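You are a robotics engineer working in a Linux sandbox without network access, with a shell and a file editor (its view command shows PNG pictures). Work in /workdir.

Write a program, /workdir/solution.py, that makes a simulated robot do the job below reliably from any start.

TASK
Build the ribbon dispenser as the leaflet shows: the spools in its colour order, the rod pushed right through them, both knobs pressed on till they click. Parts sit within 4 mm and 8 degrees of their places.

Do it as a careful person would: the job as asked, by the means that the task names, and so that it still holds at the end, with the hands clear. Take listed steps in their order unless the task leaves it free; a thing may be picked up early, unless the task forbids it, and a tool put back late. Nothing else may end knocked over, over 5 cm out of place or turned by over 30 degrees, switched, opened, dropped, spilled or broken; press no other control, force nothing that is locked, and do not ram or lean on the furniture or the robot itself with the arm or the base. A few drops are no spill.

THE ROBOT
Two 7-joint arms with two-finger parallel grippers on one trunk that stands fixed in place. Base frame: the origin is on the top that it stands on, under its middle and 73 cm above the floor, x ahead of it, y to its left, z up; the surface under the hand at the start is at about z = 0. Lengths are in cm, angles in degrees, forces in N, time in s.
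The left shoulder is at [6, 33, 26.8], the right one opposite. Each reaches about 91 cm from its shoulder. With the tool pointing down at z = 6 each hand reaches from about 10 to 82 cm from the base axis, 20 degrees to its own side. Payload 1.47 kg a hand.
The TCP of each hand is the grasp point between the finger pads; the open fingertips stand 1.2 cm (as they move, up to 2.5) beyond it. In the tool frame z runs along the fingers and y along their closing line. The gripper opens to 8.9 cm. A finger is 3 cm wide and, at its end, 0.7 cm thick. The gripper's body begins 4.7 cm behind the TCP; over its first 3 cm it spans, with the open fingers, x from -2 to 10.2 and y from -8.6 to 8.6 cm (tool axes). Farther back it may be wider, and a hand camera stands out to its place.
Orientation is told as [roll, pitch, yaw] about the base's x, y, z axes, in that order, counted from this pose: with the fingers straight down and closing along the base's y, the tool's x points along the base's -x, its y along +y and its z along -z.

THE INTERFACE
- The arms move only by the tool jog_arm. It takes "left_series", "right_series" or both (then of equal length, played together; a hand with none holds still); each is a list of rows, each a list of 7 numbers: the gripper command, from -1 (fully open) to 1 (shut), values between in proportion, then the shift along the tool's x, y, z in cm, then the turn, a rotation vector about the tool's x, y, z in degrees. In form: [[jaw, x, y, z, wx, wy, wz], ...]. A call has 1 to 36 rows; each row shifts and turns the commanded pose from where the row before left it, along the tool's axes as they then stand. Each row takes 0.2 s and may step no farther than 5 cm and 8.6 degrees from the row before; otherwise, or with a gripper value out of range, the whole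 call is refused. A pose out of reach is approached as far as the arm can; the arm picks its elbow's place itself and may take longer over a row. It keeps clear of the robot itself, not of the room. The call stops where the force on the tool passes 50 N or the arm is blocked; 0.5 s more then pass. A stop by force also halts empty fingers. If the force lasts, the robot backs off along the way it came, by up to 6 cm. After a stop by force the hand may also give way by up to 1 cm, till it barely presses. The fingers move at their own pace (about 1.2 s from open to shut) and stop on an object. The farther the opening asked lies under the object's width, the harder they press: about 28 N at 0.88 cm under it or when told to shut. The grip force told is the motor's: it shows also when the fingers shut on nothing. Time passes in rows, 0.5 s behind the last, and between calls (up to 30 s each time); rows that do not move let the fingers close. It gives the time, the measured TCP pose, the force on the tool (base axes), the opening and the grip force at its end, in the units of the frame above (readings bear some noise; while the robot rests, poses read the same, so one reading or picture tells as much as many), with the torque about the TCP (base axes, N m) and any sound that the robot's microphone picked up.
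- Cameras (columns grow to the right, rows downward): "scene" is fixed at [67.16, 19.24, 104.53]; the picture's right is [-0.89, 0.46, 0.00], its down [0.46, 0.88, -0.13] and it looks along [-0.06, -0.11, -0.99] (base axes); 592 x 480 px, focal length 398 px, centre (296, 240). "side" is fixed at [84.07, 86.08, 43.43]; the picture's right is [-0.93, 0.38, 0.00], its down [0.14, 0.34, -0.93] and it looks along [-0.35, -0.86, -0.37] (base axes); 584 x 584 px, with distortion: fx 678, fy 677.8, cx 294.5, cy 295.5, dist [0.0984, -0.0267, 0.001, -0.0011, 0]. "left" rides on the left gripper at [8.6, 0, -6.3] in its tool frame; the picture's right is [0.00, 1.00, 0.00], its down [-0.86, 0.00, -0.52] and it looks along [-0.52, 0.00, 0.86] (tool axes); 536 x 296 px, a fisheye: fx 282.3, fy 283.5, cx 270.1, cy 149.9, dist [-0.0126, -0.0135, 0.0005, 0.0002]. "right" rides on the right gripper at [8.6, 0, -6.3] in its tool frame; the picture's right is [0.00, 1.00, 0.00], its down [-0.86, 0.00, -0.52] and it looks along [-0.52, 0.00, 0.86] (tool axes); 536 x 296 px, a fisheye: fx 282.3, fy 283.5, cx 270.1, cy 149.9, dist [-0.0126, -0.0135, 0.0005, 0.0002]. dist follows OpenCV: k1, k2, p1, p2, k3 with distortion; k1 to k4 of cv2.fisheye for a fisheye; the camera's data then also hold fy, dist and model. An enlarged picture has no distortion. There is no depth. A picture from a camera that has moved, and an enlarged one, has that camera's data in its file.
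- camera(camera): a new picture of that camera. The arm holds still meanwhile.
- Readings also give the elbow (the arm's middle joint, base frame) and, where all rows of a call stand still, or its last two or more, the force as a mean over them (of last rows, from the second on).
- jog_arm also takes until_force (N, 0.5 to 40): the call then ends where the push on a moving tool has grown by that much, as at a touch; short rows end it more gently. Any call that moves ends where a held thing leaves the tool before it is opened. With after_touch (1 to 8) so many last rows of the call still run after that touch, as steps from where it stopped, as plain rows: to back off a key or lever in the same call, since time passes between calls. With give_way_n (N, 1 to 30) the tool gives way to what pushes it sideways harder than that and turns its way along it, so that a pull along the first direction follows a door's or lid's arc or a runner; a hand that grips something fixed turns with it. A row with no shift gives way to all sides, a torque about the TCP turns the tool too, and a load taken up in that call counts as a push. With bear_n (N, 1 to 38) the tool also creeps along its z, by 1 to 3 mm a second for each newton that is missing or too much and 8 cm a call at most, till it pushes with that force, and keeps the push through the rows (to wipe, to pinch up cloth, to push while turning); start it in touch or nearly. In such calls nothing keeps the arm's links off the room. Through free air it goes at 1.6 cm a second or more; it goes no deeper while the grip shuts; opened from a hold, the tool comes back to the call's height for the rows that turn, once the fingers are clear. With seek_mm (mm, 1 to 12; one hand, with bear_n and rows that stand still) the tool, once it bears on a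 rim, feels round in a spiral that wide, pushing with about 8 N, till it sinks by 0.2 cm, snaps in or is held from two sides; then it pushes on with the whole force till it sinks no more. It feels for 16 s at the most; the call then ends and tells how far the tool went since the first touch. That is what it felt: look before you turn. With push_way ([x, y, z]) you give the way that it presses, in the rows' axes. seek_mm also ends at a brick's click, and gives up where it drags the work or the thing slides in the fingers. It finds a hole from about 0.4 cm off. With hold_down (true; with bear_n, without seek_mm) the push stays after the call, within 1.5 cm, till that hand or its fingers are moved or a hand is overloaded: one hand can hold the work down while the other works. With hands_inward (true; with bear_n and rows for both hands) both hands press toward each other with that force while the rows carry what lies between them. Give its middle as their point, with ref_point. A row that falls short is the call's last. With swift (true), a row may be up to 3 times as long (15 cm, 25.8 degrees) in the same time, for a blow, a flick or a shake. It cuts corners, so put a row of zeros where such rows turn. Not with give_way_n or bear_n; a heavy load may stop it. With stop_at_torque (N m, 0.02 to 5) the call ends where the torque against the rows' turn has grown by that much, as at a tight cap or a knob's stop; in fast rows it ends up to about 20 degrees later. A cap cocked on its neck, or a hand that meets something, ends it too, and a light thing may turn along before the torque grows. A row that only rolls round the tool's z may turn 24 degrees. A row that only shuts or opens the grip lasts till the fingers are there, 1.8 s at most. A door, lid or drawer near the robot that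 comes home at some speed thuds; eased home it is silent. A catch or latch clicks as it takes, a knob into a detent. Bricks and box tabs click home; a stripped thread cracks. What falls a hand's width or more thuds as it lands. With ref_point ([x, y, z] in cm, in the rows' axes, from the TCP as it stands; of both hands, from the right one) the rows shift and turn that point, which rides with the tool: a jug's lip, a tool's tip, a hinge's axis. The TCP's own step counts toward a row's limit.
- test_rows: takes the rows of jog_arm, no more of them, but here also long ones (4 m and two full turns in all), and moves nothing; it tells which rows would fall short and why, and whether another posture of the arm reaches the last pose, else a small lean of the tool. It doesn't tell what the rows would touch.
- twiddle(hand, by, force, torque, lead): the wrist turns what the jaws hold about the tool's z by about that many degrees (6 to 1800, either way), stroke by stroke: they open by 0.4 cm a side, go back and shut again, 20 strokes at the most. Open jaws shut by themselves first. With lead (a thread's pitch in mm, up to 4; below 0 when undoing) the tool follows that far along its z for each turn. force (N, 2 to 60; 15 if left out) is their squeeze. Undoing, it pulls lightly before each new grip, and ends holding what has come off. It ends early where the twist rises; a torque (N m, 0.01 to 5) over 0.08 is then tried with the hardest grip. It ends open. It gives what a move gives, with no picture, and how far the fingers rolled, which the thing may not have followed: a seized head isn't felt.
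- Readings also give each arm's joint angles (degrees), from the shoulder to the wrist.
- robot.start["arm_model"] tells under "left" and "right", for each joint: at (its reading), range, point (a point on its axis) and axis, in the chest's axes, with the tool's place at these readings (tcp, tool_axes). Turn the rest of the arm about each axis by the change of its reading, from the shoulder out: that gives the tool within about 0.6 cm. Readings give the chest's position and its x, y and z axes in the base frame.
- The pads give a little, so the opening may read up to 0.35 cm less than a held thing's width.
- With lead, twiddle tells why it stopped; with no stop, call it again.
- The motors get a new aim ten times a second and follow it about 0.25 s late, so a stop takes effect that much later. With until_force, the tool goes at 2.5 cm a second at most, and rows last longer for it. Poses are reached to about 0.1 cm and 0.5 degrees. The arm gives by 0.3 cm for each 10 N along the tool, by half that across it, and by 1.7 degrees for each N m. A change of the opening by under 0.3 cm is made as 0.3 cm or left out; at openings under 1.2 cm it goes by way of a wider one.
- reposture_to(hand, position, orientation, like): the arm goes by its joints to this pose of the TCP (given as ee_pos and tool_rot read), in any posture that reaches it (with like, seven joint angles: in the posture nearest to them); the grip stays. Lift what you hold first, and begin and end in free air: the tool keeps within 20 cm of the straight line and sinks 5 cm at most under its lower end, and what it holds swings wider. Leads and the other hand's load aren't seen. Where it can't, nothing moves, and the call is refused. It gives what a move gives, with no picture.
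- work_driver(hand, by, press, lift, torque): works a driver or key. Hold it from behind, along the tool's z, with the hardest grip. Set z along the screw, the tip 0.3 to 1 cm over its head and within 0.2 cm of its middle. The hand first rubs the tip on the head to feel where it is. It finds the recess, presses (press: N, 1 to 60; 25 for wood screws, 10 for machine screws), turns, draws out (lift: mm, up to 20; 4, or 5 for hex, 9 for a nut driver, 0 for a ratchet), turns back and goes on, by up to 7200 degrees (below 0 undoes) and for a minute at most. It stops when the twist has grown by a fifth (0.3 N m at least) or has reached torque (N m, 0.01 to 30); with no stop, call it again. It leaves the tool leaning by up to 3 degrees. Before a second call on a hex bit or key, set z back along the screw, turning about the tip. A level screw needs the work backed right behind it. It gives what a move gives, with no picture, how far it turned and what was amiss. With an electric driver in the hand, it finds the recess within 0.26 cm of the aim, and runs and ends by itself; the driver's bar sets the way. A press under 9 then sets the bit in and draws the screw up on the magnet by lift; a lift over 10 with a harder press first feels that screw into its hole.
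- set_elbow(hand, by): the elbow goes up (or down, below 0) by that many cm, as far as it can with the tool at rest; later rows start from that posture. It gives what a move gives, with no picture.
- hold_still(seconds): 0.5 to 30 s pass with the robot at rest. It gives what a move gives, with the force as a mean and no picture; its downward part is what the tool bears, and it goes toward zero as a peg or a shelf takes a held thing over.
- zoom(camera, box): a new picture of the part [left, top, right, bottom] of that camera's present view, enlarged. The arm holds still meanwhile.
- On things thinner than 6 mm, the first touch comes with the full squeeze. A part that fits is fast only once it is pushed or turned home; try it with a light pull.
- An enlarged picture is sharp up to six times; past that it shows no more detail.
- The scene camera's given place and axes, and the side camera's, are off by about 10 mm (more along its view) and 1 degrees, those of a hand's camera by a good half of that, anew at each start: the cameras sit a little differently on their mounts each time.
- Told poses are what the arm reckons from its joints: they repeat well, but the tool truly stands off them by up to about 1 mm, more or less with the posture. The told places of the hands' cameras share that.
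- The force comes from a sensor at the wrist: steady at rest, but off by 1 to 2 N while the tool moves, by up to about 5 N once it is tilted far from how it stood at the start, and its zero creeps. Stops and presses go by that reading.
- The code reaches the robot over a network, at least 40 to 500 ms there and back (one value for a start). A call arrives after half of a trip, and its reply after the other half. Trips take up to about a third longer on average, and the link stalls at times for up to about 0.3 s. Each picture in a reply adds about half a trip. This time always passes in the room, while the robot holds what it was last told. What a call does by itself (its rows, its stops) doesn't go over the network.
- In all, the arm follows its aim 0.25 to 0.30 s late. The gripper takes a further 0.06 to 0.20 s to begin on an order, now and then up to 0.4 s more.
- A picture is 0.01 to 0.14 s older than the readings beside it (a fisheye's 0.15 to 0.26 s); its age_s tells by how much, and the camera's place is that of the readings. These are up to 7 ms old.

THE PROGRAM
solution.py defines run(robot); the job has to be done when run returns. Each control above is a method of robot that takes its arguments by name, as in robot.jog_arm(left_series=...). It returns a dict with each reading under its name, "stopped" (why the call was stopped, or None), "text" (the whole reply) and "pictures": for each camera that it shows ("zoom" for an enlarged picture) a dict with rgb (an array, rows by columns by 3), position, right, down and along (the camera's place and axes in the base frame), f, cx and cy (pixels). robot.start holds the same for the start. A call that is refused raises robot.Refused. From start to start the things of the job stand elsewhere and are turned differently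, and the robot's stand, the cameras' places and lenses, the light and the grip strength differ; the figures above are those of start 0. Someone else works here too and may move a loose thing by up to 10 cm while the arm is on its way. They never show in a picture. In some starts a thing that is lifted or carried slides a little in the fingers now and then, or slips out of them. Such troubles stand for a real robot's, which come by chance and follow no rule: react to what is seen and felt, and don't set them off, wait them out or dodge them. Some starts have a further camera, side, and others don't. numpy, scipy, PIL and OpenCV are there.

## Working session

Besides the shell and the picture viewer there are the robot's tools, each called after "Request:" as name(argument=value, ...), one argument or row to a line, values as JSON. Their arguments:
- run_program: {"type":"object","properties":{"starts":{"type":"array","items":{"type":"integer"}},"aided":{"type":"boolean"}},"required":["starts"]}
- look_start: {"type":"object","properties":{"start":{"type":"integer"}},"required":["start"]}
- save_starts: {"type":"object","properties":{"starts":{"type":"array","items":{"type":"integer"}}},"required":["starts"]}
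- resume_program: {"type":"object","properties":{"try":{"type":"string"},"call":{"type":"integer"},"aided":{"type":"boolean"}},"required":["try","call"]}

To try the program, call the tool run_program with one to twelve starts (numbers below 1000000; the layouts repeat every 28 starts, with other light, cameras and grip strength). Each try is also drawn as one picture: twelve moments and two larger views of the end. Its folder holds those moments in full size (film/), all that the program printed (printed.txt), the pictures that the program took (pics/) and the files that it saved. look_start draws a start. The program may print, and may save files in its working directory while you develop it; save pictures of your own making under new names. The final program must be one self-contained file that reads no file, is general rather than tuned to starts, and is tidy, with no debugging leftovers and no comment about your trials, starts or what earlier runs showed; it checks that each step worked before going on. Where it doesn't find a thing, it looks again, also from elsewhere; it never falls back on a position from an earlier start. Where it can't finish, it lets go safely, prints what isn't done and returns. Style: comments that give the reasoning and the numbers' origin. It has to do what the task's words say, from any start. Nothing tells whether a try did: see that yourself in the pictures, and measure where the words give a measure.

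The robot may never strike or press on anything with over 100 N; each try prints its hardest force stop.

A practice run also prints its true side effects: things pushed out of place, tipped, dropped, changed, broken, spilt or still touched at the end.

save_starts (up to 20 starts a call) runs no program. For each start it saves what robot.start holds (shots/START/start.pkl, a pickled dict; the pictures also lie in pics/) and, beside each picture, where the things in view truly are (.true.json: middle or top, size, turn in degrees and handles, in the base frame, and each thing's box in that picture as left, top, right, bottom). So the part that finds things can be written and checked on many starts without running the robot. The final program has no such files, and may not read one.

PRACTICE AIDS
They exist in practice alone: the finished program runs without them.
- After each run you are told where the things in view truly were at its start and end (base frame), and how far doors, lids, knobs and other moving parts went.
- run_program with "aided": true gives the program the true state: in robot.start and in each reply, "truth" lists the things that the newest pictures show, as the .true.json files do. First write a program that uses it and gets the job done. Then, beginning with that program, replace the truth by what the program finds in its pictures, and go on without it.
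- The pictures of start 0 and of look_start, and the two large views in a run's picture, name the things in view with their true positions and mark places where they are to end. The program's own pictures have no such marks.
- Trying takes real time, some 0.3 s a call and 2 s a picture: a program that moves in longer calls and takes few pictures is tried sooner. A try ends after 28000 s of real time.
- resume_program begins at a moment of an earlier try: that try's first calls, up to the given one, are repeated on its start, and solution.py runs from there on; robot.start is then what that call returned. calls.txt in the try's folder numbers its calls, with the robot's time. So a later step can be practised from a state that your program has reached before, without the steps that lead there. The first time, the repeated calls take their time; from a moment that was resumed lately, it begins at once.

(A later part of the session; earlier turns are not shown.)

```bash
cd /workdir && cat src/a_geom.py src/b_shape.py src/c_kit.py
```

```text
import contextlib
import dataclasses
import functools
import itertools
import re

import cv2
import numpy as np
from numpy.linalg import inv as inverse
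from scipy.optimize import least_squares, linear_sum_assignment
from scipy.spatial.transform import Rotation

X, Y, Z = np.eye(3)


# --------------------------------------------------------------------------------------------------
# Poses: 4 x 4 matrices, lengths in cm, angles in degrees
# --------------------------------------------------------------------------------------------------

def pose(point=(0, 0, 0), axes=np.eye(3)):
    frame = np.eye(4)
    frame[:3, :3], frame[:3, 3] = axes, point
    return frame


def shift(x=0.0, y=0.0, z=0.0):
    return pose((x, y, z))


def turn(axis, degrees=1.0):
    return pose(axes=Rotation.from_rotvec(np.multiply(axis, degrees), degrees=True).as_matrix())


def apply(frame, points):
    return np.asarray(points, float) @ frame[:3, :3].T + frame[:3, 3]


def nudge(step):
    """The pose for three shifts and a rotation vector."""
    return pose(step[:3]) @ turn(step[3:])


def difference(a, b):
    """The six numbers that nudge a into b, in a's axes."""
    step = inverse(a) @ b
    return np.r_[step[:3, 3], Rotation.from_matrix(step[:3, :3]).as_rotvec(degrees=True)]


def apart(a, b):
    """Distance and angle between two poses."""
    step = difference(a, b)
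    return np.linalg.norm(step[:3]), np.linalg.norm(step[3:])


def unit(vectors):
    return vectors / (np.linalg.norm(vectors, axis=-1, keepdims=True) + 1e-12)


def angle_between(a, b):
    return np.degrees(np.arccos(np.clip(unit(a) @ unit(b), -1, 1)))


def swing(a, b):
    """The shortest turn from the direction a to b."""
    return turn(unit(np.cross(a, b) + 1e-9), angle_between(a, b))


def heading(vector):
    return np.degrees(np.arctan2(vector[1], vector[0]))


def grid(xs, ys, zs):
    return np.stack(np.meshgrid(xs, ys, zs, indexing="ij"), axis=-1).reshape(-1, 3).astype(float)


def spread(reach, step):
    """Steps from -reach to reach, with 0 among them."""
    return np.arange(-int(reach / step + 1e-6), int(reach / step + 1e-6) + 1) * step


def surroundings(points, margin):
    return (points + grid(*[(-margin, margin)] * 3)[:, None]).reshape(-1, 3)


def some_of(values, count):
    return values[np.linspace(0, len(values) - 1, min(len(values), count)).astype(int)]
# --------------------------------------------------------------------------------------------------
# Shapes: the edges that a camera can see of a thing, and the solids that hide edges or stand in the way
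# --------------------------------------------------------------------------------------------------

class Solid:
    """A box along its thing's axes or, with an axis (0, 1, 2), the cylinder that fills that box."""

    def __init__(self, low, high, axis=None):
        self.centre, self.half = np.add(low, high) / 2, np.abs(np.subtract(high, low)) / 2
        self.axis, self.across = axis, [i for i in range(3) if i != axis]

    def distance(self, points):
        offset = points - self.centre
        excess = np.abs(offset) - self.half
        if self.axis is not None:
            radial = np.linalg.norm(offset[:, self.across], axis=1) - self.half[self.across[0]]
            excess = np.c_[excess[:, self.axis], radial]
        return np.linalg.norm(np.maximum(excess, 0), axis=1) + np.minimum(excess.max(1), 0)

    def hides(self, points, eye):
        """Which rays from the points to the eye cross the solid, shrunk so that its own edges stay in sight."""
        start, ray, half = points - self.centre, eye - points + 1e-9, self.half - 0.02
        planes = np.stack([(-half - start) / ray, (half - start) / ray])
        enter, leave = np.maximum(planes.min(0).max(1), 0), np.minimum(planes.max(0).min(1), 1)
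        if self.axis is not None:
            start, ray = start[:, self.across], ray[:, self.across]
            a, b, c = (ray ** 2).sum(1), (start * ray).sum(1), (start ** 2).sum(1) - half[self.across[0]] ** 2
            root = np.sqrt(np.maximum(b * b - a * c, 0))
            enter, leave = np.maximum(enter, (-b - root) / a), np.minimum(leave, (-b + root) / a)
        return leave > enter

    def skin(self, spacing):
        """Points on the surface."""
        steps = [np.linspace(-1, 1, int(np.ceil(2 * half / spacing)) + 1) for half in self.half]
        points = grid(*steps)
        points = points[np.abs(points).max(1) > 0.999]
        if self.axis is not None:
            square = points[:, self.across]
            points[:, self.across] = unit(square) * np.abs(square).max(1, keepdims=True)
        return self.centre + points * self.half


class Shape:
    """Edges as points with tangents, round bodies whose outline depends on the eye, solids and colours."""

    def __init__(self, spacing=0.4, most=100):
        self.spacing, self.most = spacing, most  # of the points on an edge
        self.sharp, self.rounds, self.solids = [], [], []
        self.paint, self.painted = None, np.zeros((0, 3))

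    def _stations(self, length):
        count = np.clip(round(length / self.spacing), 2, self.most)
        return (np.arange(count)[:, None] + 0.5) / count

    def _line(self, start, end):
        span = np.subtract(end, start)
        points = start + self._stations(np.linalg.norm(span)) * span
        return points, np.tile(unit(span), (len(points), 1))

    def lines(self, *corners):
        self.sharp += [self._line(start, end) for start, end in zip(corners, corners[1:])]

    def rectangle(self, x0, x1, y0, y1, z):
        self.lines((x0, y0, z), (x1, y0, z), (x1, y1, z), (x0, y1, z), (x0, y0, z))

    def circle(self, centre, axis, radius, sweep=360):
        """A circle about Y or Z, or its part from +X on (about Y: over the top). Small ones are sampled densely."""
        other = np.abs(np.cross(axis, X))
        angle = self._stations(np.radians(sweep) * max(radius, 0.9)) * np.radians(sweep)
        self.sharp.append((centre + radius * (np.cos(angle) * X + np.sin(angle) * other),
                           np.cos(angle) * other - np.sin(angle) * X))

    def round(self, start, end, radius, end_radius=None):
        """The outline of a cylinder or a cone."""
        self.rounds.append((start, end, radius, radius if end_radius is None else end_radius))

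    def solid(self, low, high, axis=None):
        self.solids.append(Solid(low, high, axis))
        return self

    def block(self, low, high):
        """A solid with the outline of its top."""
        self.rectangle(low[0], high[0], low[1], high[1], high[2])
        return self.solid(low, high)

    def include(self, other, offset):
        self.sharp += [(points + offset, tangents) for points, tangents in other.sharp]
        self.rounds += [(start + offset, end + offset, *radii) for start, end, *radii in other.rounds]
        for solid in other.solids:
            self.solid(solid.centre - solid.half + offset, solid.centre + solid.half + offset, solid.axis)

    def edges(self, eye):
        found = list(self.sharp)
        for start, end, radius, end_radius in self.rounds:
            axis, length = unit(end - start), np.linalg.norm(end - start)
            along = (eye - start) @ axis
            out = eye - start - along * axis
            ratio = (radius + (end_radius - radius) * along / length) / np.linalg.norm(out)
            for side in (-1, 1) if abs(ratio) < 1 else ():
                normal = ratio * unit(out) + side * np.sqrt(1 - ratio ** 2) * np.cross(axis, unit(out))
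                found.append(self._line(start + radius * normal, end + end_radius * normal))
        return [np.vstack(column) for column in zip(*found)]

    def skin(self):
        return np.vstack([solid.skin(np.clip(np.median(solid.half) / 3.5, 0.4, 1.2)) for solid in self.solids])

    def bounds(self):
        return Solid(np.min([solid.centre - solid.half for solid in self.solids], axis=0),
                     np.max([solid.centre + solid.half for solid in self.solids], axis=0))


class Thing:
    """A shape at a pose."""

    def __init__(self, shape, frame):
        self.shape, self.frame = shape, frame

    @property
    def point(self):
        return self.frame[:3, 3]

    def distances(self, points):
        local = apply(inverse(self.frame), points)
        return np.min([solid.distance(local) for solid in self.shape.solids], axis=0)

    def distance(self, points, upto=2.0):
        """How near the nearest of the points comes, if nearer than upto."""
        bounds = self.shape.bounds
        near = points[(np.abs(apply(inverse(self.frame), points) - bounds.centre) < bounds.half + upto).all(1)]
        return min(upto, self.distances(near).min()) if len(near) else upto

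    def hides(self, points, eye):
        back = inverse(self.frame)
        local, eye = apply(back, points), apply(back, eye)
        hidden = self.shape.bounds.hides(local, eye)
        if hidden.any():
            hidden[hidden] = np.any([solid.hides(local[hidden], eye) for solid in self.shape.solids], axis=0)
        return hidden
# --------------------------------------------------------------------------------------------------
# The kit. Its sizes are measured on the parts; where anything stands is always found in pictures.
# --------------------------------------------------------------------------------------------------

BASE_HEIGHT = 2.2     # the base's top over the mat
MAT_HEIGHT = 1.1      # the mat's top over the table
POCKET_PITCH = 2.36
SLOT_Y = 12.8         # the end plates' slots, from the middle of the row
AXLE_Z = 1.5          # the spools' bores and the plates' holes over the top of the base, or of a rack
PIN_X, PIN_Y, PIN_TOP = 5.2, 10.5, 2.2
COLLAR = 0.3          # the bar rests on a collar round each pin
ROD_LENGTH = 27.9     # from the handle to the tip


def base_shape():
    """Origin on top, in the middle of the pockets; x towards the pins, y from red to black."""
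    shape = Shape(0.4)
    shape.rectangle(-3.6, 6.4, -14.5, 14.5, 0)
    pockets = [((i - 4.5) * POCKET_PITCH, 0.975) for i in range(10)] + [(-SLOT_Y, 0.315), (SLOT_Y, 0.315)]
    for (y, half), (chamfer, z) in itertools.product(pockets, ((0, -0.125), (0.122, 0))):
        shape.rectangle(-2.14 - chamfer, 2.14 + chamfer, y - half - chamfer, y + half + chamfer, z)
    shape.solid((-3.6, -14.5, -BASE_HEIGHT), (6.4, 14.5, -0.11))
    for side in (-1, 1):
        foot = np.array([PIN_X, side * PIN_Y, 0])
        shape.circle(foot + COLLAR * Z, Z, 0.7)
        shape.circle(foot + PIN_TOP * Z, Z, 0.25)
        shape.round(foot + COLLAR * Z, foot + (PIN_TOP - 0.35) * Z, 0.345)
        shape.solid(foot - (0.7, 0.7, 0), foot + (0.7, 0.7, COLLAR), 2)
        shape.solid(foot - (0.3, 0.3, 0), foot + (0.3, 0.3, PIN_TOP), 2)
        for x in (-4.5, 4.0):  # the cleats that hold the base's corners
            shape.solid((x, side * 12.3, -BASE_HEIGHT), (x + 3.4, side * 15.5, -1.2))
    shape.paint, shape.painted = "walnut", grid((-2.9, 3.3, 5.5), (-13.5, -7, 0, 7, 13.5), (0,))
    return shape


def spool_shape():
    """Origin in the middle, y along the bore."""
    shape = Shape(0.25)
    for side in (-1, 1):
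        for y, radius in ((0.9, 2.495), (0.9, 2.09), (0.9, 1.195), (0.9, 0.78), (0.765, 2.495), (0.765, 2.31)):
            shape.circle(side * y * Y, Y, radius)
        shape.solid((-2.5, side * 0.765, -2.5), (2.5, side * 0.9, 2.5), 1)
    shape.round(-0.765 * Y, 0.765 * Y, 2.31)
    shape.solid((-2.31, -0.8, -2.31), (2.31, 0.8, 2.31), 1)
    shape.painted = np.vstack([apply(turn(Y, spin), [(2.31, -0.35, 0), (2.31, 0, 0), (2.31, 0.35, 0),
                                                     (1.65, -0.9, 0), (1.65, 0.9, 0)]) for spin in range(0, 360, 15)])
    return shape


def plate_shape():
    """Origin in the hole, y through it, z from the tenon to the round top."""
    shape = Shape(0.2)
    for y in (-0.3, 0.3):
        shape.circle(y * Y, Y, 0.55)
        shape.circle(y * Y + 0.5 * Z, Y, 2.8, 180)
        shape.lines(*[(x, y, z) for x, z in ((2.8, 0.5), (2.8, -1.5), (2.0, -1.5), (2.0, -3.0),
                                             (-2.0, -3.0), (-2.0, -1.5), (-2.8, -1.5), (-2.8, 0.5))])
    shape.solid((-2.8, -0.3, -2.3), (2.8, 0.3, 3.3), 1)
    shape.solid((-2.8, -0.3, -1.5), (2.8, 0.3, 0.5))
    shape.solid((-2.0, -0.3, -3.0), (2.0, 0.3, 0))
    shape.paint, shape.painted = "beech", grid((-1.4, 1.4), (-0.3, 0.3), (-0.7, 0.8, 2.2))
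    return shape


def rod_shape():
    """Origin where the shaft leaves the handle, y from the tip to the handle."""
    shape = Shape(0.15, most=40)
    shape.circle(0.1 * Y, Y, 0.86)
    shape.circle(2.45 * Y, Y, 0.74)
    shape.round(0 * Y, 2.2 * Y, 0.89)
    shape.round(0 * Y, (0.6 - ROD_LENGTH) * Y, 0.37)
    shape.round((0.6 - ROD_LENGTH) * Y, -ROD_LENGTH * Y, 0.37, 0.13)
    shape.solid((-0.87, 0.03, -0.87), (0.87, 2.3, 0.87), 1)
    shape.solid((-0.36, 0.6 - ROD_LENGTH, -0.36), (0.36, 0, 0.36), 1)
    shape.paint, shape.painted = "red", np.vstack([apply(turn(Y, spin), grid((0.89,), (0.6, 1.2, 1.8), (0,)))
                                                   for spin in range(0, 360, 30)])
    return shape


def rod_tip_shape():
    """The rod's last 3 cm, origin at the tip. The shaft mirrors the room in stripes, so the cone counts more."""
    shape = Shape(0.03, most=20)
    shape.circle(0 * Y, Y, 0.13)
    shape.round(0 * Y, 0.6 * Y, 0.13, 0.37)
    shape.round(0.6 * Y, 3 * Y, 0.37)
    return shape.solid((-0.14, 0.03, -0.14), (0.14, 3, 0.14), 1)


def bar_shape():
    """Origin in the middle, y along the bar, z along its holes."""
    shape = Shape(0.15, most=30)
    for z in (-0.5, 0.5):
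        shape.rectangle(-0.795, 0.795, -11.98, 11.98, z)
        for side in (-1, 1):
            shape.circle(side * PIN_Y * Y + z * Z, Z, 0.4)
    shape.solid((-0.8, -11.98, -0.5), (0.8, 11.98, 0.5))
    shape.paint, shape.painted = "beech", np.vstack([grid((0,), range(-9, 10, 3), (-0.5, 0.5)),
                                                     grid((-0.8, 0.8), range(-9, 10, 6), (0,))])
    return shape


def knob_shape():
    """Origin in the mouth of its bore, z towards its dome."""
    shape = Shape(0.1)
    for z, radius in ((0, 0.38), (0, 0.9), (1.4, 0.9)):
        shape.circle(z * Z, Z, radius)
    shape.round(0 * Z, 1.4 * Z, 0.9)
    shape.round(1.4 * Z, 1.66 * Z, 0.9, 0.35)
    shape.solid((-0.9, -0.9, 0), (0.9, 0.9, 1.4), 2)
    shape.solid((-0.45, -0.45, 1.3), (0.45, 0.45, 1.65), 2)
    shape.paint, shape.painted = "red", np.vstack([apply(turn(Z, spin), [(0.9, 0, 0.7), (0.4, 0, 1.65)])
                                                   for spin in range(0, 360, 45)])
    return shape


BASE, SPOOL, PLATE, ROD, ROD_TIP, BAR, KNOB = (make() for make in (
    base_shape, spool_shape, plate_shape, rod_shape, rod_tip_shape, bar_shape, knob_shape))

# In the base's axes, as its cleats are fixed to the mat.
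MAT = Shape().block((-8.0, -38.7, -BASE_HEIGHT - MAT_HEIGHT), (22.5, 38.7, -BASE_HEIGHT))
TABLE = Shape().block((-200, -200, -20), (200, 200, -BASE_HEIGHT - MAT_HEIGHT))


class Holder:
    """Blocks of beech on the mat that hold parts ready in their slots. It is looked for as a whole, with the parts."""

    def __init__(self, blocks, part, slots, bare, sweep=180):
        self.shape, self.filled, self.part, self.slots = Shape(0.15), Shape(), part, slots
        self.sweep = sweep  # the turn after which it looks the same again
        for low, high in blocks:
            self.shape.block(low, high)
        for shape, offset in [(self.shape, 0 * Z), *[(part, slot) for slot in slots]]:
            self.filled.include(shape, offset)
        self.filled.paint, self.filled.painted = "beech", bare


RACK = Holder([((-2.9, -10.5, 0), (2.9, 10.5, 1.4))], SPOOL, grid([0], spread(8.4, 4.2), [1.4 + AXLE_Z]),
              grid((-2.4, 2.4), (-10.1, -6.3, -2.1, 2.1, 6.3, 10.1), [1.4]))
PLATE_STAND = Holder([((-2.95, -6, 0), (2.95, 6, 2))], PLATE, grid([0], (-3, 3), [2 + AXLE_Z]),
                     grid((-2.2, 2.2), (-5.3, -1.5, 1.5, 5.3), [2]))
ROD_RESTS = Holder([((x, y - 0.6, 0), (x + 0.85, y + 0.6, 2.3)) for x in (-1.3, 0.45) for y in (-7.85, 7.85)], ROD,
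                   grid([0], [13.9], [2]), grid((-0.9, 0.9), (-7.85, 7.85), [2.3]), sweep=360)


def leaflet_shape():
    """An A3 board, origin in its middle, x out of its face, z to its title: its outline and its three dark drawings."""
    shape = Shape(0.5)
    for outline in (((-21, -14.85), (21, -14.85), (21, 14.85), (-21, 14.85), (-21, -14.85)),
                    ((1.0, -7.3), (18.7, -7.3), (18.7, -13.4), (1.0, -13.4), (1.0, -7.3)),
                    ((-20.2, 6.7), (-11.7, 4.9), (-10.7, 7.1), (-19.2, 8.75), (-20.2, 6.7)),
                    ((-16.7, -7.9), (-18.2, -10.9), (-4.1, -13.9), (-2.9, -11.3))):
        shape.lines(*[(0, y, z) for y, z in outline])
    return shape.solid((-0.5, -21, -14.85), (0, 21, 14.85))


LEAFLET = leaflet_shape()
LEAFLET_INK = np.array([(0, y, z) for y, z in (
    (2.5, -9), (6, -12), (10, -9), (14, -12), (17.5, -9), (-16, -9.5), (-12, -10.5), (-8, -11), (-5, -12),
    (-18, 7.3), (-13, 6.3), (5, 7.5), (15.5, 7.5), (-5, 7.5))])
LEAFLET_PAPER = np.array([(0, y, z) for y, z in (
    (-19, -13.3), (-14.5, -13.6), (-0.8, -12.5), (-0.8, -8.5), (-6, -6.8), (-19.5, -6.5), (12, -5), (18, -5.5),
    (-15, 10.5), (-18, 4.2), (-8.7, 8.5), (1, 9.3), (12, 9.3), (-14, 2), (-5, 2), (4, 2), (14, 2), (20, -13.5))])
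LEAFLET_SPOOLS = [(0, 3.4 + 1.44 * place, -9.55) for place in range(10)]  # in its drawing from above
# The board leans back by 30 degrees on a flat foot, with a rib between the two.
LEAFLET_FOOT = Shape().block((-20, -21, -0.3), (0, 21, 0.2)).solid((-18, -0.5, 0), (-7, 0.5, 12))
LEAFLET_TO_FOOT = shift(z=-14.85) @ turn(Y, 30)
```

```bash
cd /workdir && cat src/d_vision.py
```

```text
# --------------------------------------------------------------------------------------------------
# Vision: shapes are matched to the edges in pictures
# --------------------------------------------------------------------------------------------------

# Brightness and two hue axes, from logarithms of R, G and B: so shade and exposure change only the first.
OPPONENT = np.array([[1, 1, 1], [3, -3, 0], [1.5, 1.5, -3]], np.float32) / 3

# Brightness and hue (red - green, yellow - blue) of the ribbons against the grey mat, as means over many kinds of light.
RIBBONS = {"red": (-0.1, 1.06, 0.29), "orange": (0.1, 0.52, 0.79), "yellow": (0.2, 0.12, 1.11),
           "green": (-0.1, -0.56, 0.09), "teal": (0.0, -0.96, -0.54), "blue": (0.0, -0.35, -0.81),
           "purple": (0.0, 0.38, -0.52), "pink": (0.5, 0.41, -0.06), "white": (0.7, -0.03, -0.06),
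           "black": (-0.5, -0.02, -0.1)}
# Hues, and how far light and gloss may carry them.
PAINTS = {**{name: (colour[1:], 0.45) for name, colour in RIBBONS.items()},
          "walnut": ((0.22, 0.22), 0.24), "beech": ((0.26, 0.5), 0.37), "red": ((0.95, 0.3), 0.55)}


def name_ribbons(colours, names):
    """Pairs colours and names so that they agree best overall, as {index: name}; shade makes brightness count less."""
    misfit = np.linalg.norm((np.reshape(colours, (-1, 1, 3)) - [RIBBONS[name] for name in names]) * (0.3, 1, 1), axis=2)
    return {i: names[j] for i, j in zip(*linear_sum_assignment(misfit ** 2)) if misfit[i, j] < 0.5}


def told_camera(picture):
    axes = np.stack([picture["right"], picture["down"], picture["along"]], axis=1)
    return pose(picture["position"], Rotation.from_matrix(axes).as_matrix())


def lens_pixels(picture, local):
    """Where points in the camera's axes fall in its picture, through its lens."""
    lens = np.array([[picture["f"], 0, picture["cx"]], [0, picture.get("fy", picture["f"]), picture["cy"]], [0, 0, 1]])
    project = cv2.fisheye.projectPoints if picture.get("model") == "fisheye" else cv2.projectPoints
    distortion = np.array(picture.get("dist", np.zeros(5)), float)
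    return project(np.array(local, float).reshape(-1, 1, 3), np.zeros(3), np.zeros(3), lens, distortion)[0][:, 0]


def sample(image, pixels):
    """The image's values at a 2-D array of pixels; zero outside."""
    pixels = pixels.astype(np.float32)
    return np.concatenate([cv2.remap(image, pixels[row:row + 30000], None, cv2.INTER_LINEAR)
                           for row in range(0, len(pixels), 30000)])  # remap takes under 32767 rows


class View:
    """A picture freed of distortion, with its camera's pose and the fingers that stand in it."""

    def __init__(self, picture, camera, tool=None, fingers=(), grey=(0, 0)):
        self.camera, self.tool, self.fingers, self.grey = camera, tool, list(fingers), grey
        self.focal, self.centre = picture["f"], np.array([picture["cx"], picture["cy"]]) - 0.5
        image = np.log(picture["rgb"].astype(np.float32) + 12) @ OPPONENT.T  # 12 keeps the grain of dark parts down
        self.valid = np.ones(image.shape[:2], np.float32)
        if picture.get("model"):
            rows, columns = (int(1.35 * size) for size in image.shape[:2])  # room for the unbent corners
            self.centre = np.array([columns, rows]) / 2
            rays = grid(np.arange(columns) - self.centre[0], np.arange(rows) - self.centre[1], [self.focal])
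            source = lens_pixels(picture, rays).reshape(columns, rows, 2).transpose(1, 0, 2) - 0.5
            image, self.valid = sample(image, source), sample(self.valid, source)
        self.valid = cv2.erode(self.valid, np.ones((9, 9)), borderType=cv2.BORDER_CONSTANT, borderValue=0)
        self.image = cv2.GaussianBlur(image, (0, 0), 0.8)
        self.heeded, self._fields = self.valid, {}

    @property
    def eye(self):
        return self.camera[:3, 3]

    def project(self, points):
        local = (points - self.eye) @ self.camera[:3, :3]
        return self.centre + self.focal * local[..., :2] / np.maximum(local[..., 2:], 0.1)

    def scale(self, points):
        """Pixels to the cm at these points."""
        return self.focal / max(np.median((np.atleast_2d(points) - self.eye) @ self.camera[:3, 2]), 3)

    def shows(self, points, screens=()):
        seen = sample(self.valid, self.project(points)[None])[0] > 0.99
        for screen in [*screens, *self.fingers]:
            if seen.any():
                seen[seen] = ~screen.hides(points[seen], self.eye)
        return seen

    def edges(self, thing, screens=None):
        """Edge points that face the eye, and their normals in the picture; with screens, only those in sight."""
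        points, tangents = thing.shape.edges(apply(inverse(thing.frame), self.eye))
        points, tangents = apply(thing.frame, points), tangents @ thing.frame[:3, :3].T
        seen = ~thing.hides(points, self.eye) if screens is None else self.shows(points, [thing, *screens])
        points, tangents = points[seen], tangents[seen]
        return points, unit(self.project(points + 0.01 * tangents) - self.project(points))[:, ::-1] * (1, -1)

    def discount(self, things):
        """From now on, the edges that these known things account for speak for nothing else."""
        self.heeded, self._fields = self.valid.copy(), {}
        for thing in things:
            for point, normal in zip(*self.edges(thing, things)):
                pixel, scale = self.project(point), self.scale(point)
                ends = np.round([pixel + side * scale * normal[::-1] * (1, -1) for side in (-0.4, 0.4)]).astype(int)
                cv2.line(self.heeded, *ends.tolist(), 0, int(0.35 * scale + 1))

    def field(self, blur):
        """Each pixel's edge direction as a doubled angle, near length 1 on any clear edge, smeared by blur pixels."""
        blur = round(2 ** (round(2 * np.log2(max(blur, 0.5))) / 2), 2)
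        if blur not in self._fields:
            smooth = max(0.3, 0.4 * blur)
            image = cv2.GaussianBlur(self.image, (0, 0), smooth)
            dx, dy = (cv2.Sobel(image, cv2.CV_32F, *order, scale=1 / 8) for order in ((1, 0), (0, 1)))
            xx, yy, xy = (dx * dx).sum(2), (dy * dy).sum(2), (dx * dy).sum(2)
            faint = 0.04 / np.hypot(1.6, smooth)  # the slope of a step of a tenth in brightness
            field = np.dstack([xx - yy, 2 * xy]) * (self.heeded / (xx + yy + np.float32(faint ** 2)))[..., None]
            self._fields[blur] = cv2.GaussianBlur(field, (0, 0), 0.7 * blur)
        return self._fields[blur]

    def agreement(self, pixels, normals, blur):
        """For each row of pixels: 1 where all lie on edges with these normals, about 0 on a blank or in clutter."""
        doubled = np.c_[normals[:, 0] ** 2 - normals[:, 1] ** 2, 2 * normals[:, 0] * normals[:, 1]]
        return sample(self.field(blur), pixels).reshape(len(pixels), -1) @ doubled.ravel() / len(normals)

    def nearest_edges(self, pixels, normals, reach):
        """The edge nearest to each pixel along its normal, to a fraction of a pixel, and its weight."""
        steps = spread(np.ceil(reach) + 1.5, 0.5)
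        line = pixels[:, None] + steps[:, None] * normals[:, None]
        sideways = normals[:, None, ::-1] * (1, -1)
        profile = np.mean([sample(self.image, line + offset * sideways) for offset in (-2, -0.7, 0.7, 2)], axis=0)
        slope, steps = np.linalg.norm(profile[:, 2:] - profile[:, :-2], axis=2), steps[2:-2]
        before, here, after = slope[:, :-2], slope[:, 1:-1], slope[:, 2:]
        peak = (here >= before) & (here > after) & (here > 0.015) & (sample(self.valid, line[:, 2:-2]) > 0.99)
        best = np.argmax(peak * np.minimum(here, 0.1) * np.exp(-2 * (steps / reach) ** 2), axis=1)
        before, here, after, peak = (values[np.arange(len(best)), best] for values in (before, here, after, peak))
        offset = peak * (steps[best] + 0.25 * (before - after) / np.minimum(before - 2 * here + after, -1e-9))
        return pixels + offset[:, None] * normals, peak * np.minimum(here / 0.07, 1)

    def colour(self, points, screens=()):
        """The median brightness and hue at those of the points that are in sight."""
        points = points[self.shows(points, screens)]
        if not len(points):
            return None
        return np.median(sample(self.image, self.project(points)[None])[0], axis=0) - (0, *self.grey)

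    def painted(self, pixels, paint):
        """For each row of pixels, the share that has the paint's hue."""
        hue, slack = PAINTS[paint]
        return (np.linalg.norm(sample(self.image, pixels)[..., 1:] - self.grey - hue, axis=2) < slack).mean(1)


def scan(shape, frames, offsets, views, blur, screens=None, paint=None, peaks=1):
    """Tries each pose at each offset; gives each pose's best as (score, pose), the best first. blur is in cm.

    With a paint, only places that have it in the first view count. Without screens, nothing counts as out of sight.
    """
    found, first = [], views[0]
    for frame in frames:
        thing, tried = Thing(shape, frame), offsets
        if paint:
            spots = apply(frame, shape.painted)
            spots = spots[~thing.hides(spots, first.eye) if screens is None else first.shows(spots, [thing, *screens])]
            if len(spots) > 2:
                tried = offsets[first.painted(first.project(some_of(spots, 9) + offsets[:, None]), paint) > 0.55]
        if not len(tried):
            continue
        scores = np.zeros(len(tried))
        for view in views:
            points, normals = (some_of(values, 40 + len(values) // 6) for values in view.edges(thing, screens))
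            if len(points) >= 20:
                pixels = view.project(points + tried[:, None])
                scores += view.agreement(pixels, normals, blur * view.scale(points)) / len(views)
        for _ in range(peaks):
            best = tried[scores.argmax()]
            found.append((scores.max(), shift(*best) @ frame))
            scores[np.linalg.norm(tried - best, axis=1) < 6 * blur] = -1
    return sorted((entry for entry in found if entry[0] > 0), key=lambda entry: -entry[0])


class Fit(Thing):
    """A shape drawn on to the edges in some views, from a guess up to reach cm off.

    slack tells how far the guess may be off along and about the axes of pivot (the guess's own if none): it holds
    what the pictures don't tell. quality is the share of the edges in sight that the pictures bear out.
    """

    def __init__(self, shape, guess, views, slack, screens=(), reach=0.25, pivot=None):
        super().__init__(shape, guess)
        self.quality, self.count, self.matches = 0.0, 0, []
        pivot = guess if pivot is None else pivot
        step, stiffness = np.zeros(6), np.diag(1 / np.square(slack))
        for distance in np.r_[np.geomspace(reach, 0.05, 6), 0.05]:
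            self.matches = [match for view in views if (match := self._match(view, screens, distance))]
            if not self.matches:
                return
            here = pivot @ nudge(step)
            slopes, misses, weights, reaches = (np.concatenate(column) for column in zip(
                *[self._linearise(match, here) for match in self.matches]))
            change = np.zeros(6)
            for share in (0.6, 0.4, 0.3, 0.3):  # of the reach: farther misses are other edges, and fade out
                trust = weights / (1 + ((misses + slopes @ change) / (share * reaches)) ** 2) ** 2 / reaches ** 2
                change = -np.linalg.solve(slopes.T @ (slopes * trust[:, None]) + stiffness,
                                          slopes.T @ (trust * misses) + stiffness @ step)
            step = difference(pivot, here @ nudge(change))
            self.frame = pivot @ nudge(step) @ inverse(pivot) @ guess
        self._grade(views, screens)

    def _match(self, view, screens, distance):
        points, normals = view.edges(self, screens)
        if len(points) < 12:
            return None
        reach = max(2.0, distance * view.scale(points))
        pixels, weights = view.nearest_edges(view.project(points), normals, reach)
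        return view, apply(inverse(self.frame), points), pixels, normals, weights, reach

    def _linearise(self, match, pivot):
        view, local, pixels, normals, weights, reach = match
        points = apply(self.frame, local)
        misses = [((view.project(apply(pivot @ nudge(step) @ inverse(pivot), points)) - pixels) * normals).sum(1)
                  for step in np.vstack([np.zeros(6), 1e-4 * np.eye(6)])]
        return (np.array(misses[1:]) - misses[0]).T / 1e-4, misses[0], weights, np.full(len(weights), reach)

    def _grade(self, views, screens):
        total, self.count = 0.0, 0
        for view in views:
            points, normals = view.edges(self, screens)
            if len(points):
                total += len(points) * view.agreement(view.project(points)[None], normals, 0.02 * view.scale(points))[0]
                self.count += len(points)
        self.quality = total / max(self.count, 40)  # a few points alone prove nothing


def best_fit(shape, frames, offsets, views, slack, screens=(), blur=0.12, tries=3, pivot=None, paint=None):
    """Scans round the poses and fits the most likely ones; of quality 0 where there is none."""
    likely = scan(shape, frames, offsets, views, blur, screens, paint, peaks=max(tries // len(frames), 1))
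    fits = [Fit(shape, frame, views, slack, screens, 2 * blur, pivot) for _, frame in likely[:tries]]
    return max(fits, key=lambda fit: fit.quality, default=Fit(shape, frames[0], [], slack))


def find_base(view):
    """The base in a fixed camera's view: a reddish oblong on the grey mat whose edges fit. None if it isn't seen."""
    xs, ys, height = np.arange(10, 100), np.arange(-70, 71), MAT_HEIGHT + BASE_HEIGHT
    redness = sample(view.image[..., 1], view.project(grid(xs, ys, [height])).reshape(len(xs), len(ys), 2))
    redness = np.minimum(redness, 0.4)  # so that a bright red spool counts for no more than the wood
    patch, likely = grid(spread(19, 1), spread(19, 1), [0]), []
    for yaw in range(0, 180, 5):
        x, y, _ = np.abs(apply(turn(Z, -yaw), patch)).T
        inside, around = (x < 4.5) & (y < 14), (x < 9) & (y < 18) & ((x > 6) | (y > 15.5))
        kernel = (inside / inside.sum() - around / around.sum()).reshape(39, 39).astype(np.float32)
        likely.append(cv2.filter2D(redness, -1, kernel))
    likely, fits = np.array(likely), []
    for _ in range(5):
        yaw, row, column = np.unravel_index(likely.argmax(), likely.shape)
        likely[:, max(row - 5, 0):row + 6, max(column - 5, 0):column + 6] = 0
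        middle = shift(xs[row], ys[column], height) @ turn(Z, 5 * yaw)
        view.grey = mat_hue(view, middle @ shift(-1.4))
        frames = [middle @ turn(Z, side + spin) @ shift(-1.4) for side in (0, 180) for spin in spread(6, 2)]
        offsets = grid(spread(2.4, 0.3), spread(6, 0.3), [0]) @ middle[:3, :3].T
        fits.append(best_fit(BASE, frames, offsets, [view], (1, 1, 1, 0.1, 0.1, 3), blur=0.25, paint=BASE.paint))
    return max((fit for fit in fits if fit.quality > 0.25), key=lambda fit: fit.quality, default=None)


def mat_hue(view, base):
    """The hue that the mat round the base has in this view: the light's and the camera's colour cast."""
    colour = view.colour(apply(base, grid((-5.5, 8, 9, 10), range(-10, 11), [-BASE_HEIGHT])), [Thing(BASE, base)])
    return view.grey if colour is None else colour[1:] + view.grey


def find_leaflet(view):
    """The leaflet's board, standing or fallen on its back: first by its dark drawings on paper, then by its edges."""
    brightness = cv2.GaussianBlur(view.image[..., 0], (0, 0), 0.6 * view.scale(np.array([30, 0, 10])))
    spots = np.vstack([LEAFLET_INK, LEAFLET_PAPER])
    pattern = np.r_[-np.ones(len(LEAFLET_INK)), np.ones(len(LEAFLET_PAPER))]
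    places, likely = grid(np.arange(10, 75, 1.5), np.arange(-65, 66, 1.5), [0]), []
    for lie, yaw in itertools.product((shift(z=13.2) @ turn(Y, -30), shift(z=11) @ turn(Y, -134)), range(-90, 91, 5)):
        frame = turn(Z, yaw) @ lie
        pixels = view.project(apply(frame, spots) + places[:, None])
        values, seen = sample(brightness, pixels), sample(view.valid, pixels) > 0.99
        values = seen * (values - (seen * values).sum(1, keepdims=True) / (seen.sum(1, keepdims=True) + 1e-9))
        scores = values @ pattern / np.sqrt((values ** 2).sum(1) + 0.5)
        likely.append((scores.max(), shift(*places[scores.argmax()]) @ frame))
    fits = []
    for _, frame in sorted(likely, key=lambda entry: -entry[0])[:4]:
        frames = [pose(frame[:3, 3]) @ turn(Z, spin) @ pose(axes=frame[:3, :3]) for spin in spread(4, 2)]
        fits.append(best_fit(LEAFLET, frames, grid(spread(2, 0.4), spread(2, 0.4), spread(1.5, 1.5)), [view],
                             (1, 1, 0.3, 0.7, 0.7, 3), blur=0.35, pivot=pose(frame[:3, 3]), tries=2))
    return max((fit for fit in fits if fit.quality > 0.35), key=lambda fit: fit.quality, default=None)


def mosaic(whole, zooms, factor):
    """A camera's picture, larger by the factor, with the enlarged ones set into it."""
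    def lens(picture):
        return np.array([[picture["f"], 0, picture["cx"] - 0.5], [0, picture["f"], picture["cy"] - 0.5], [0, 0, 1]])

    large = {name: factor * whole[name] for name in ("f", "cx", "cy")}
    large["rgb"] = cv2.resize(whole["rgb"], None, fx=factor, fy=factor)
    for zoom in zooms:
        cv2.warpAffine(zoom["rgb"], (lens(large) @ np.linalg.inv(lens(zoom)))[:2], large["rgb"].shape[1::-1],
                       large["rgb"], borderMode=cv2.BORDER_TRANSPARENT)
    return large
```

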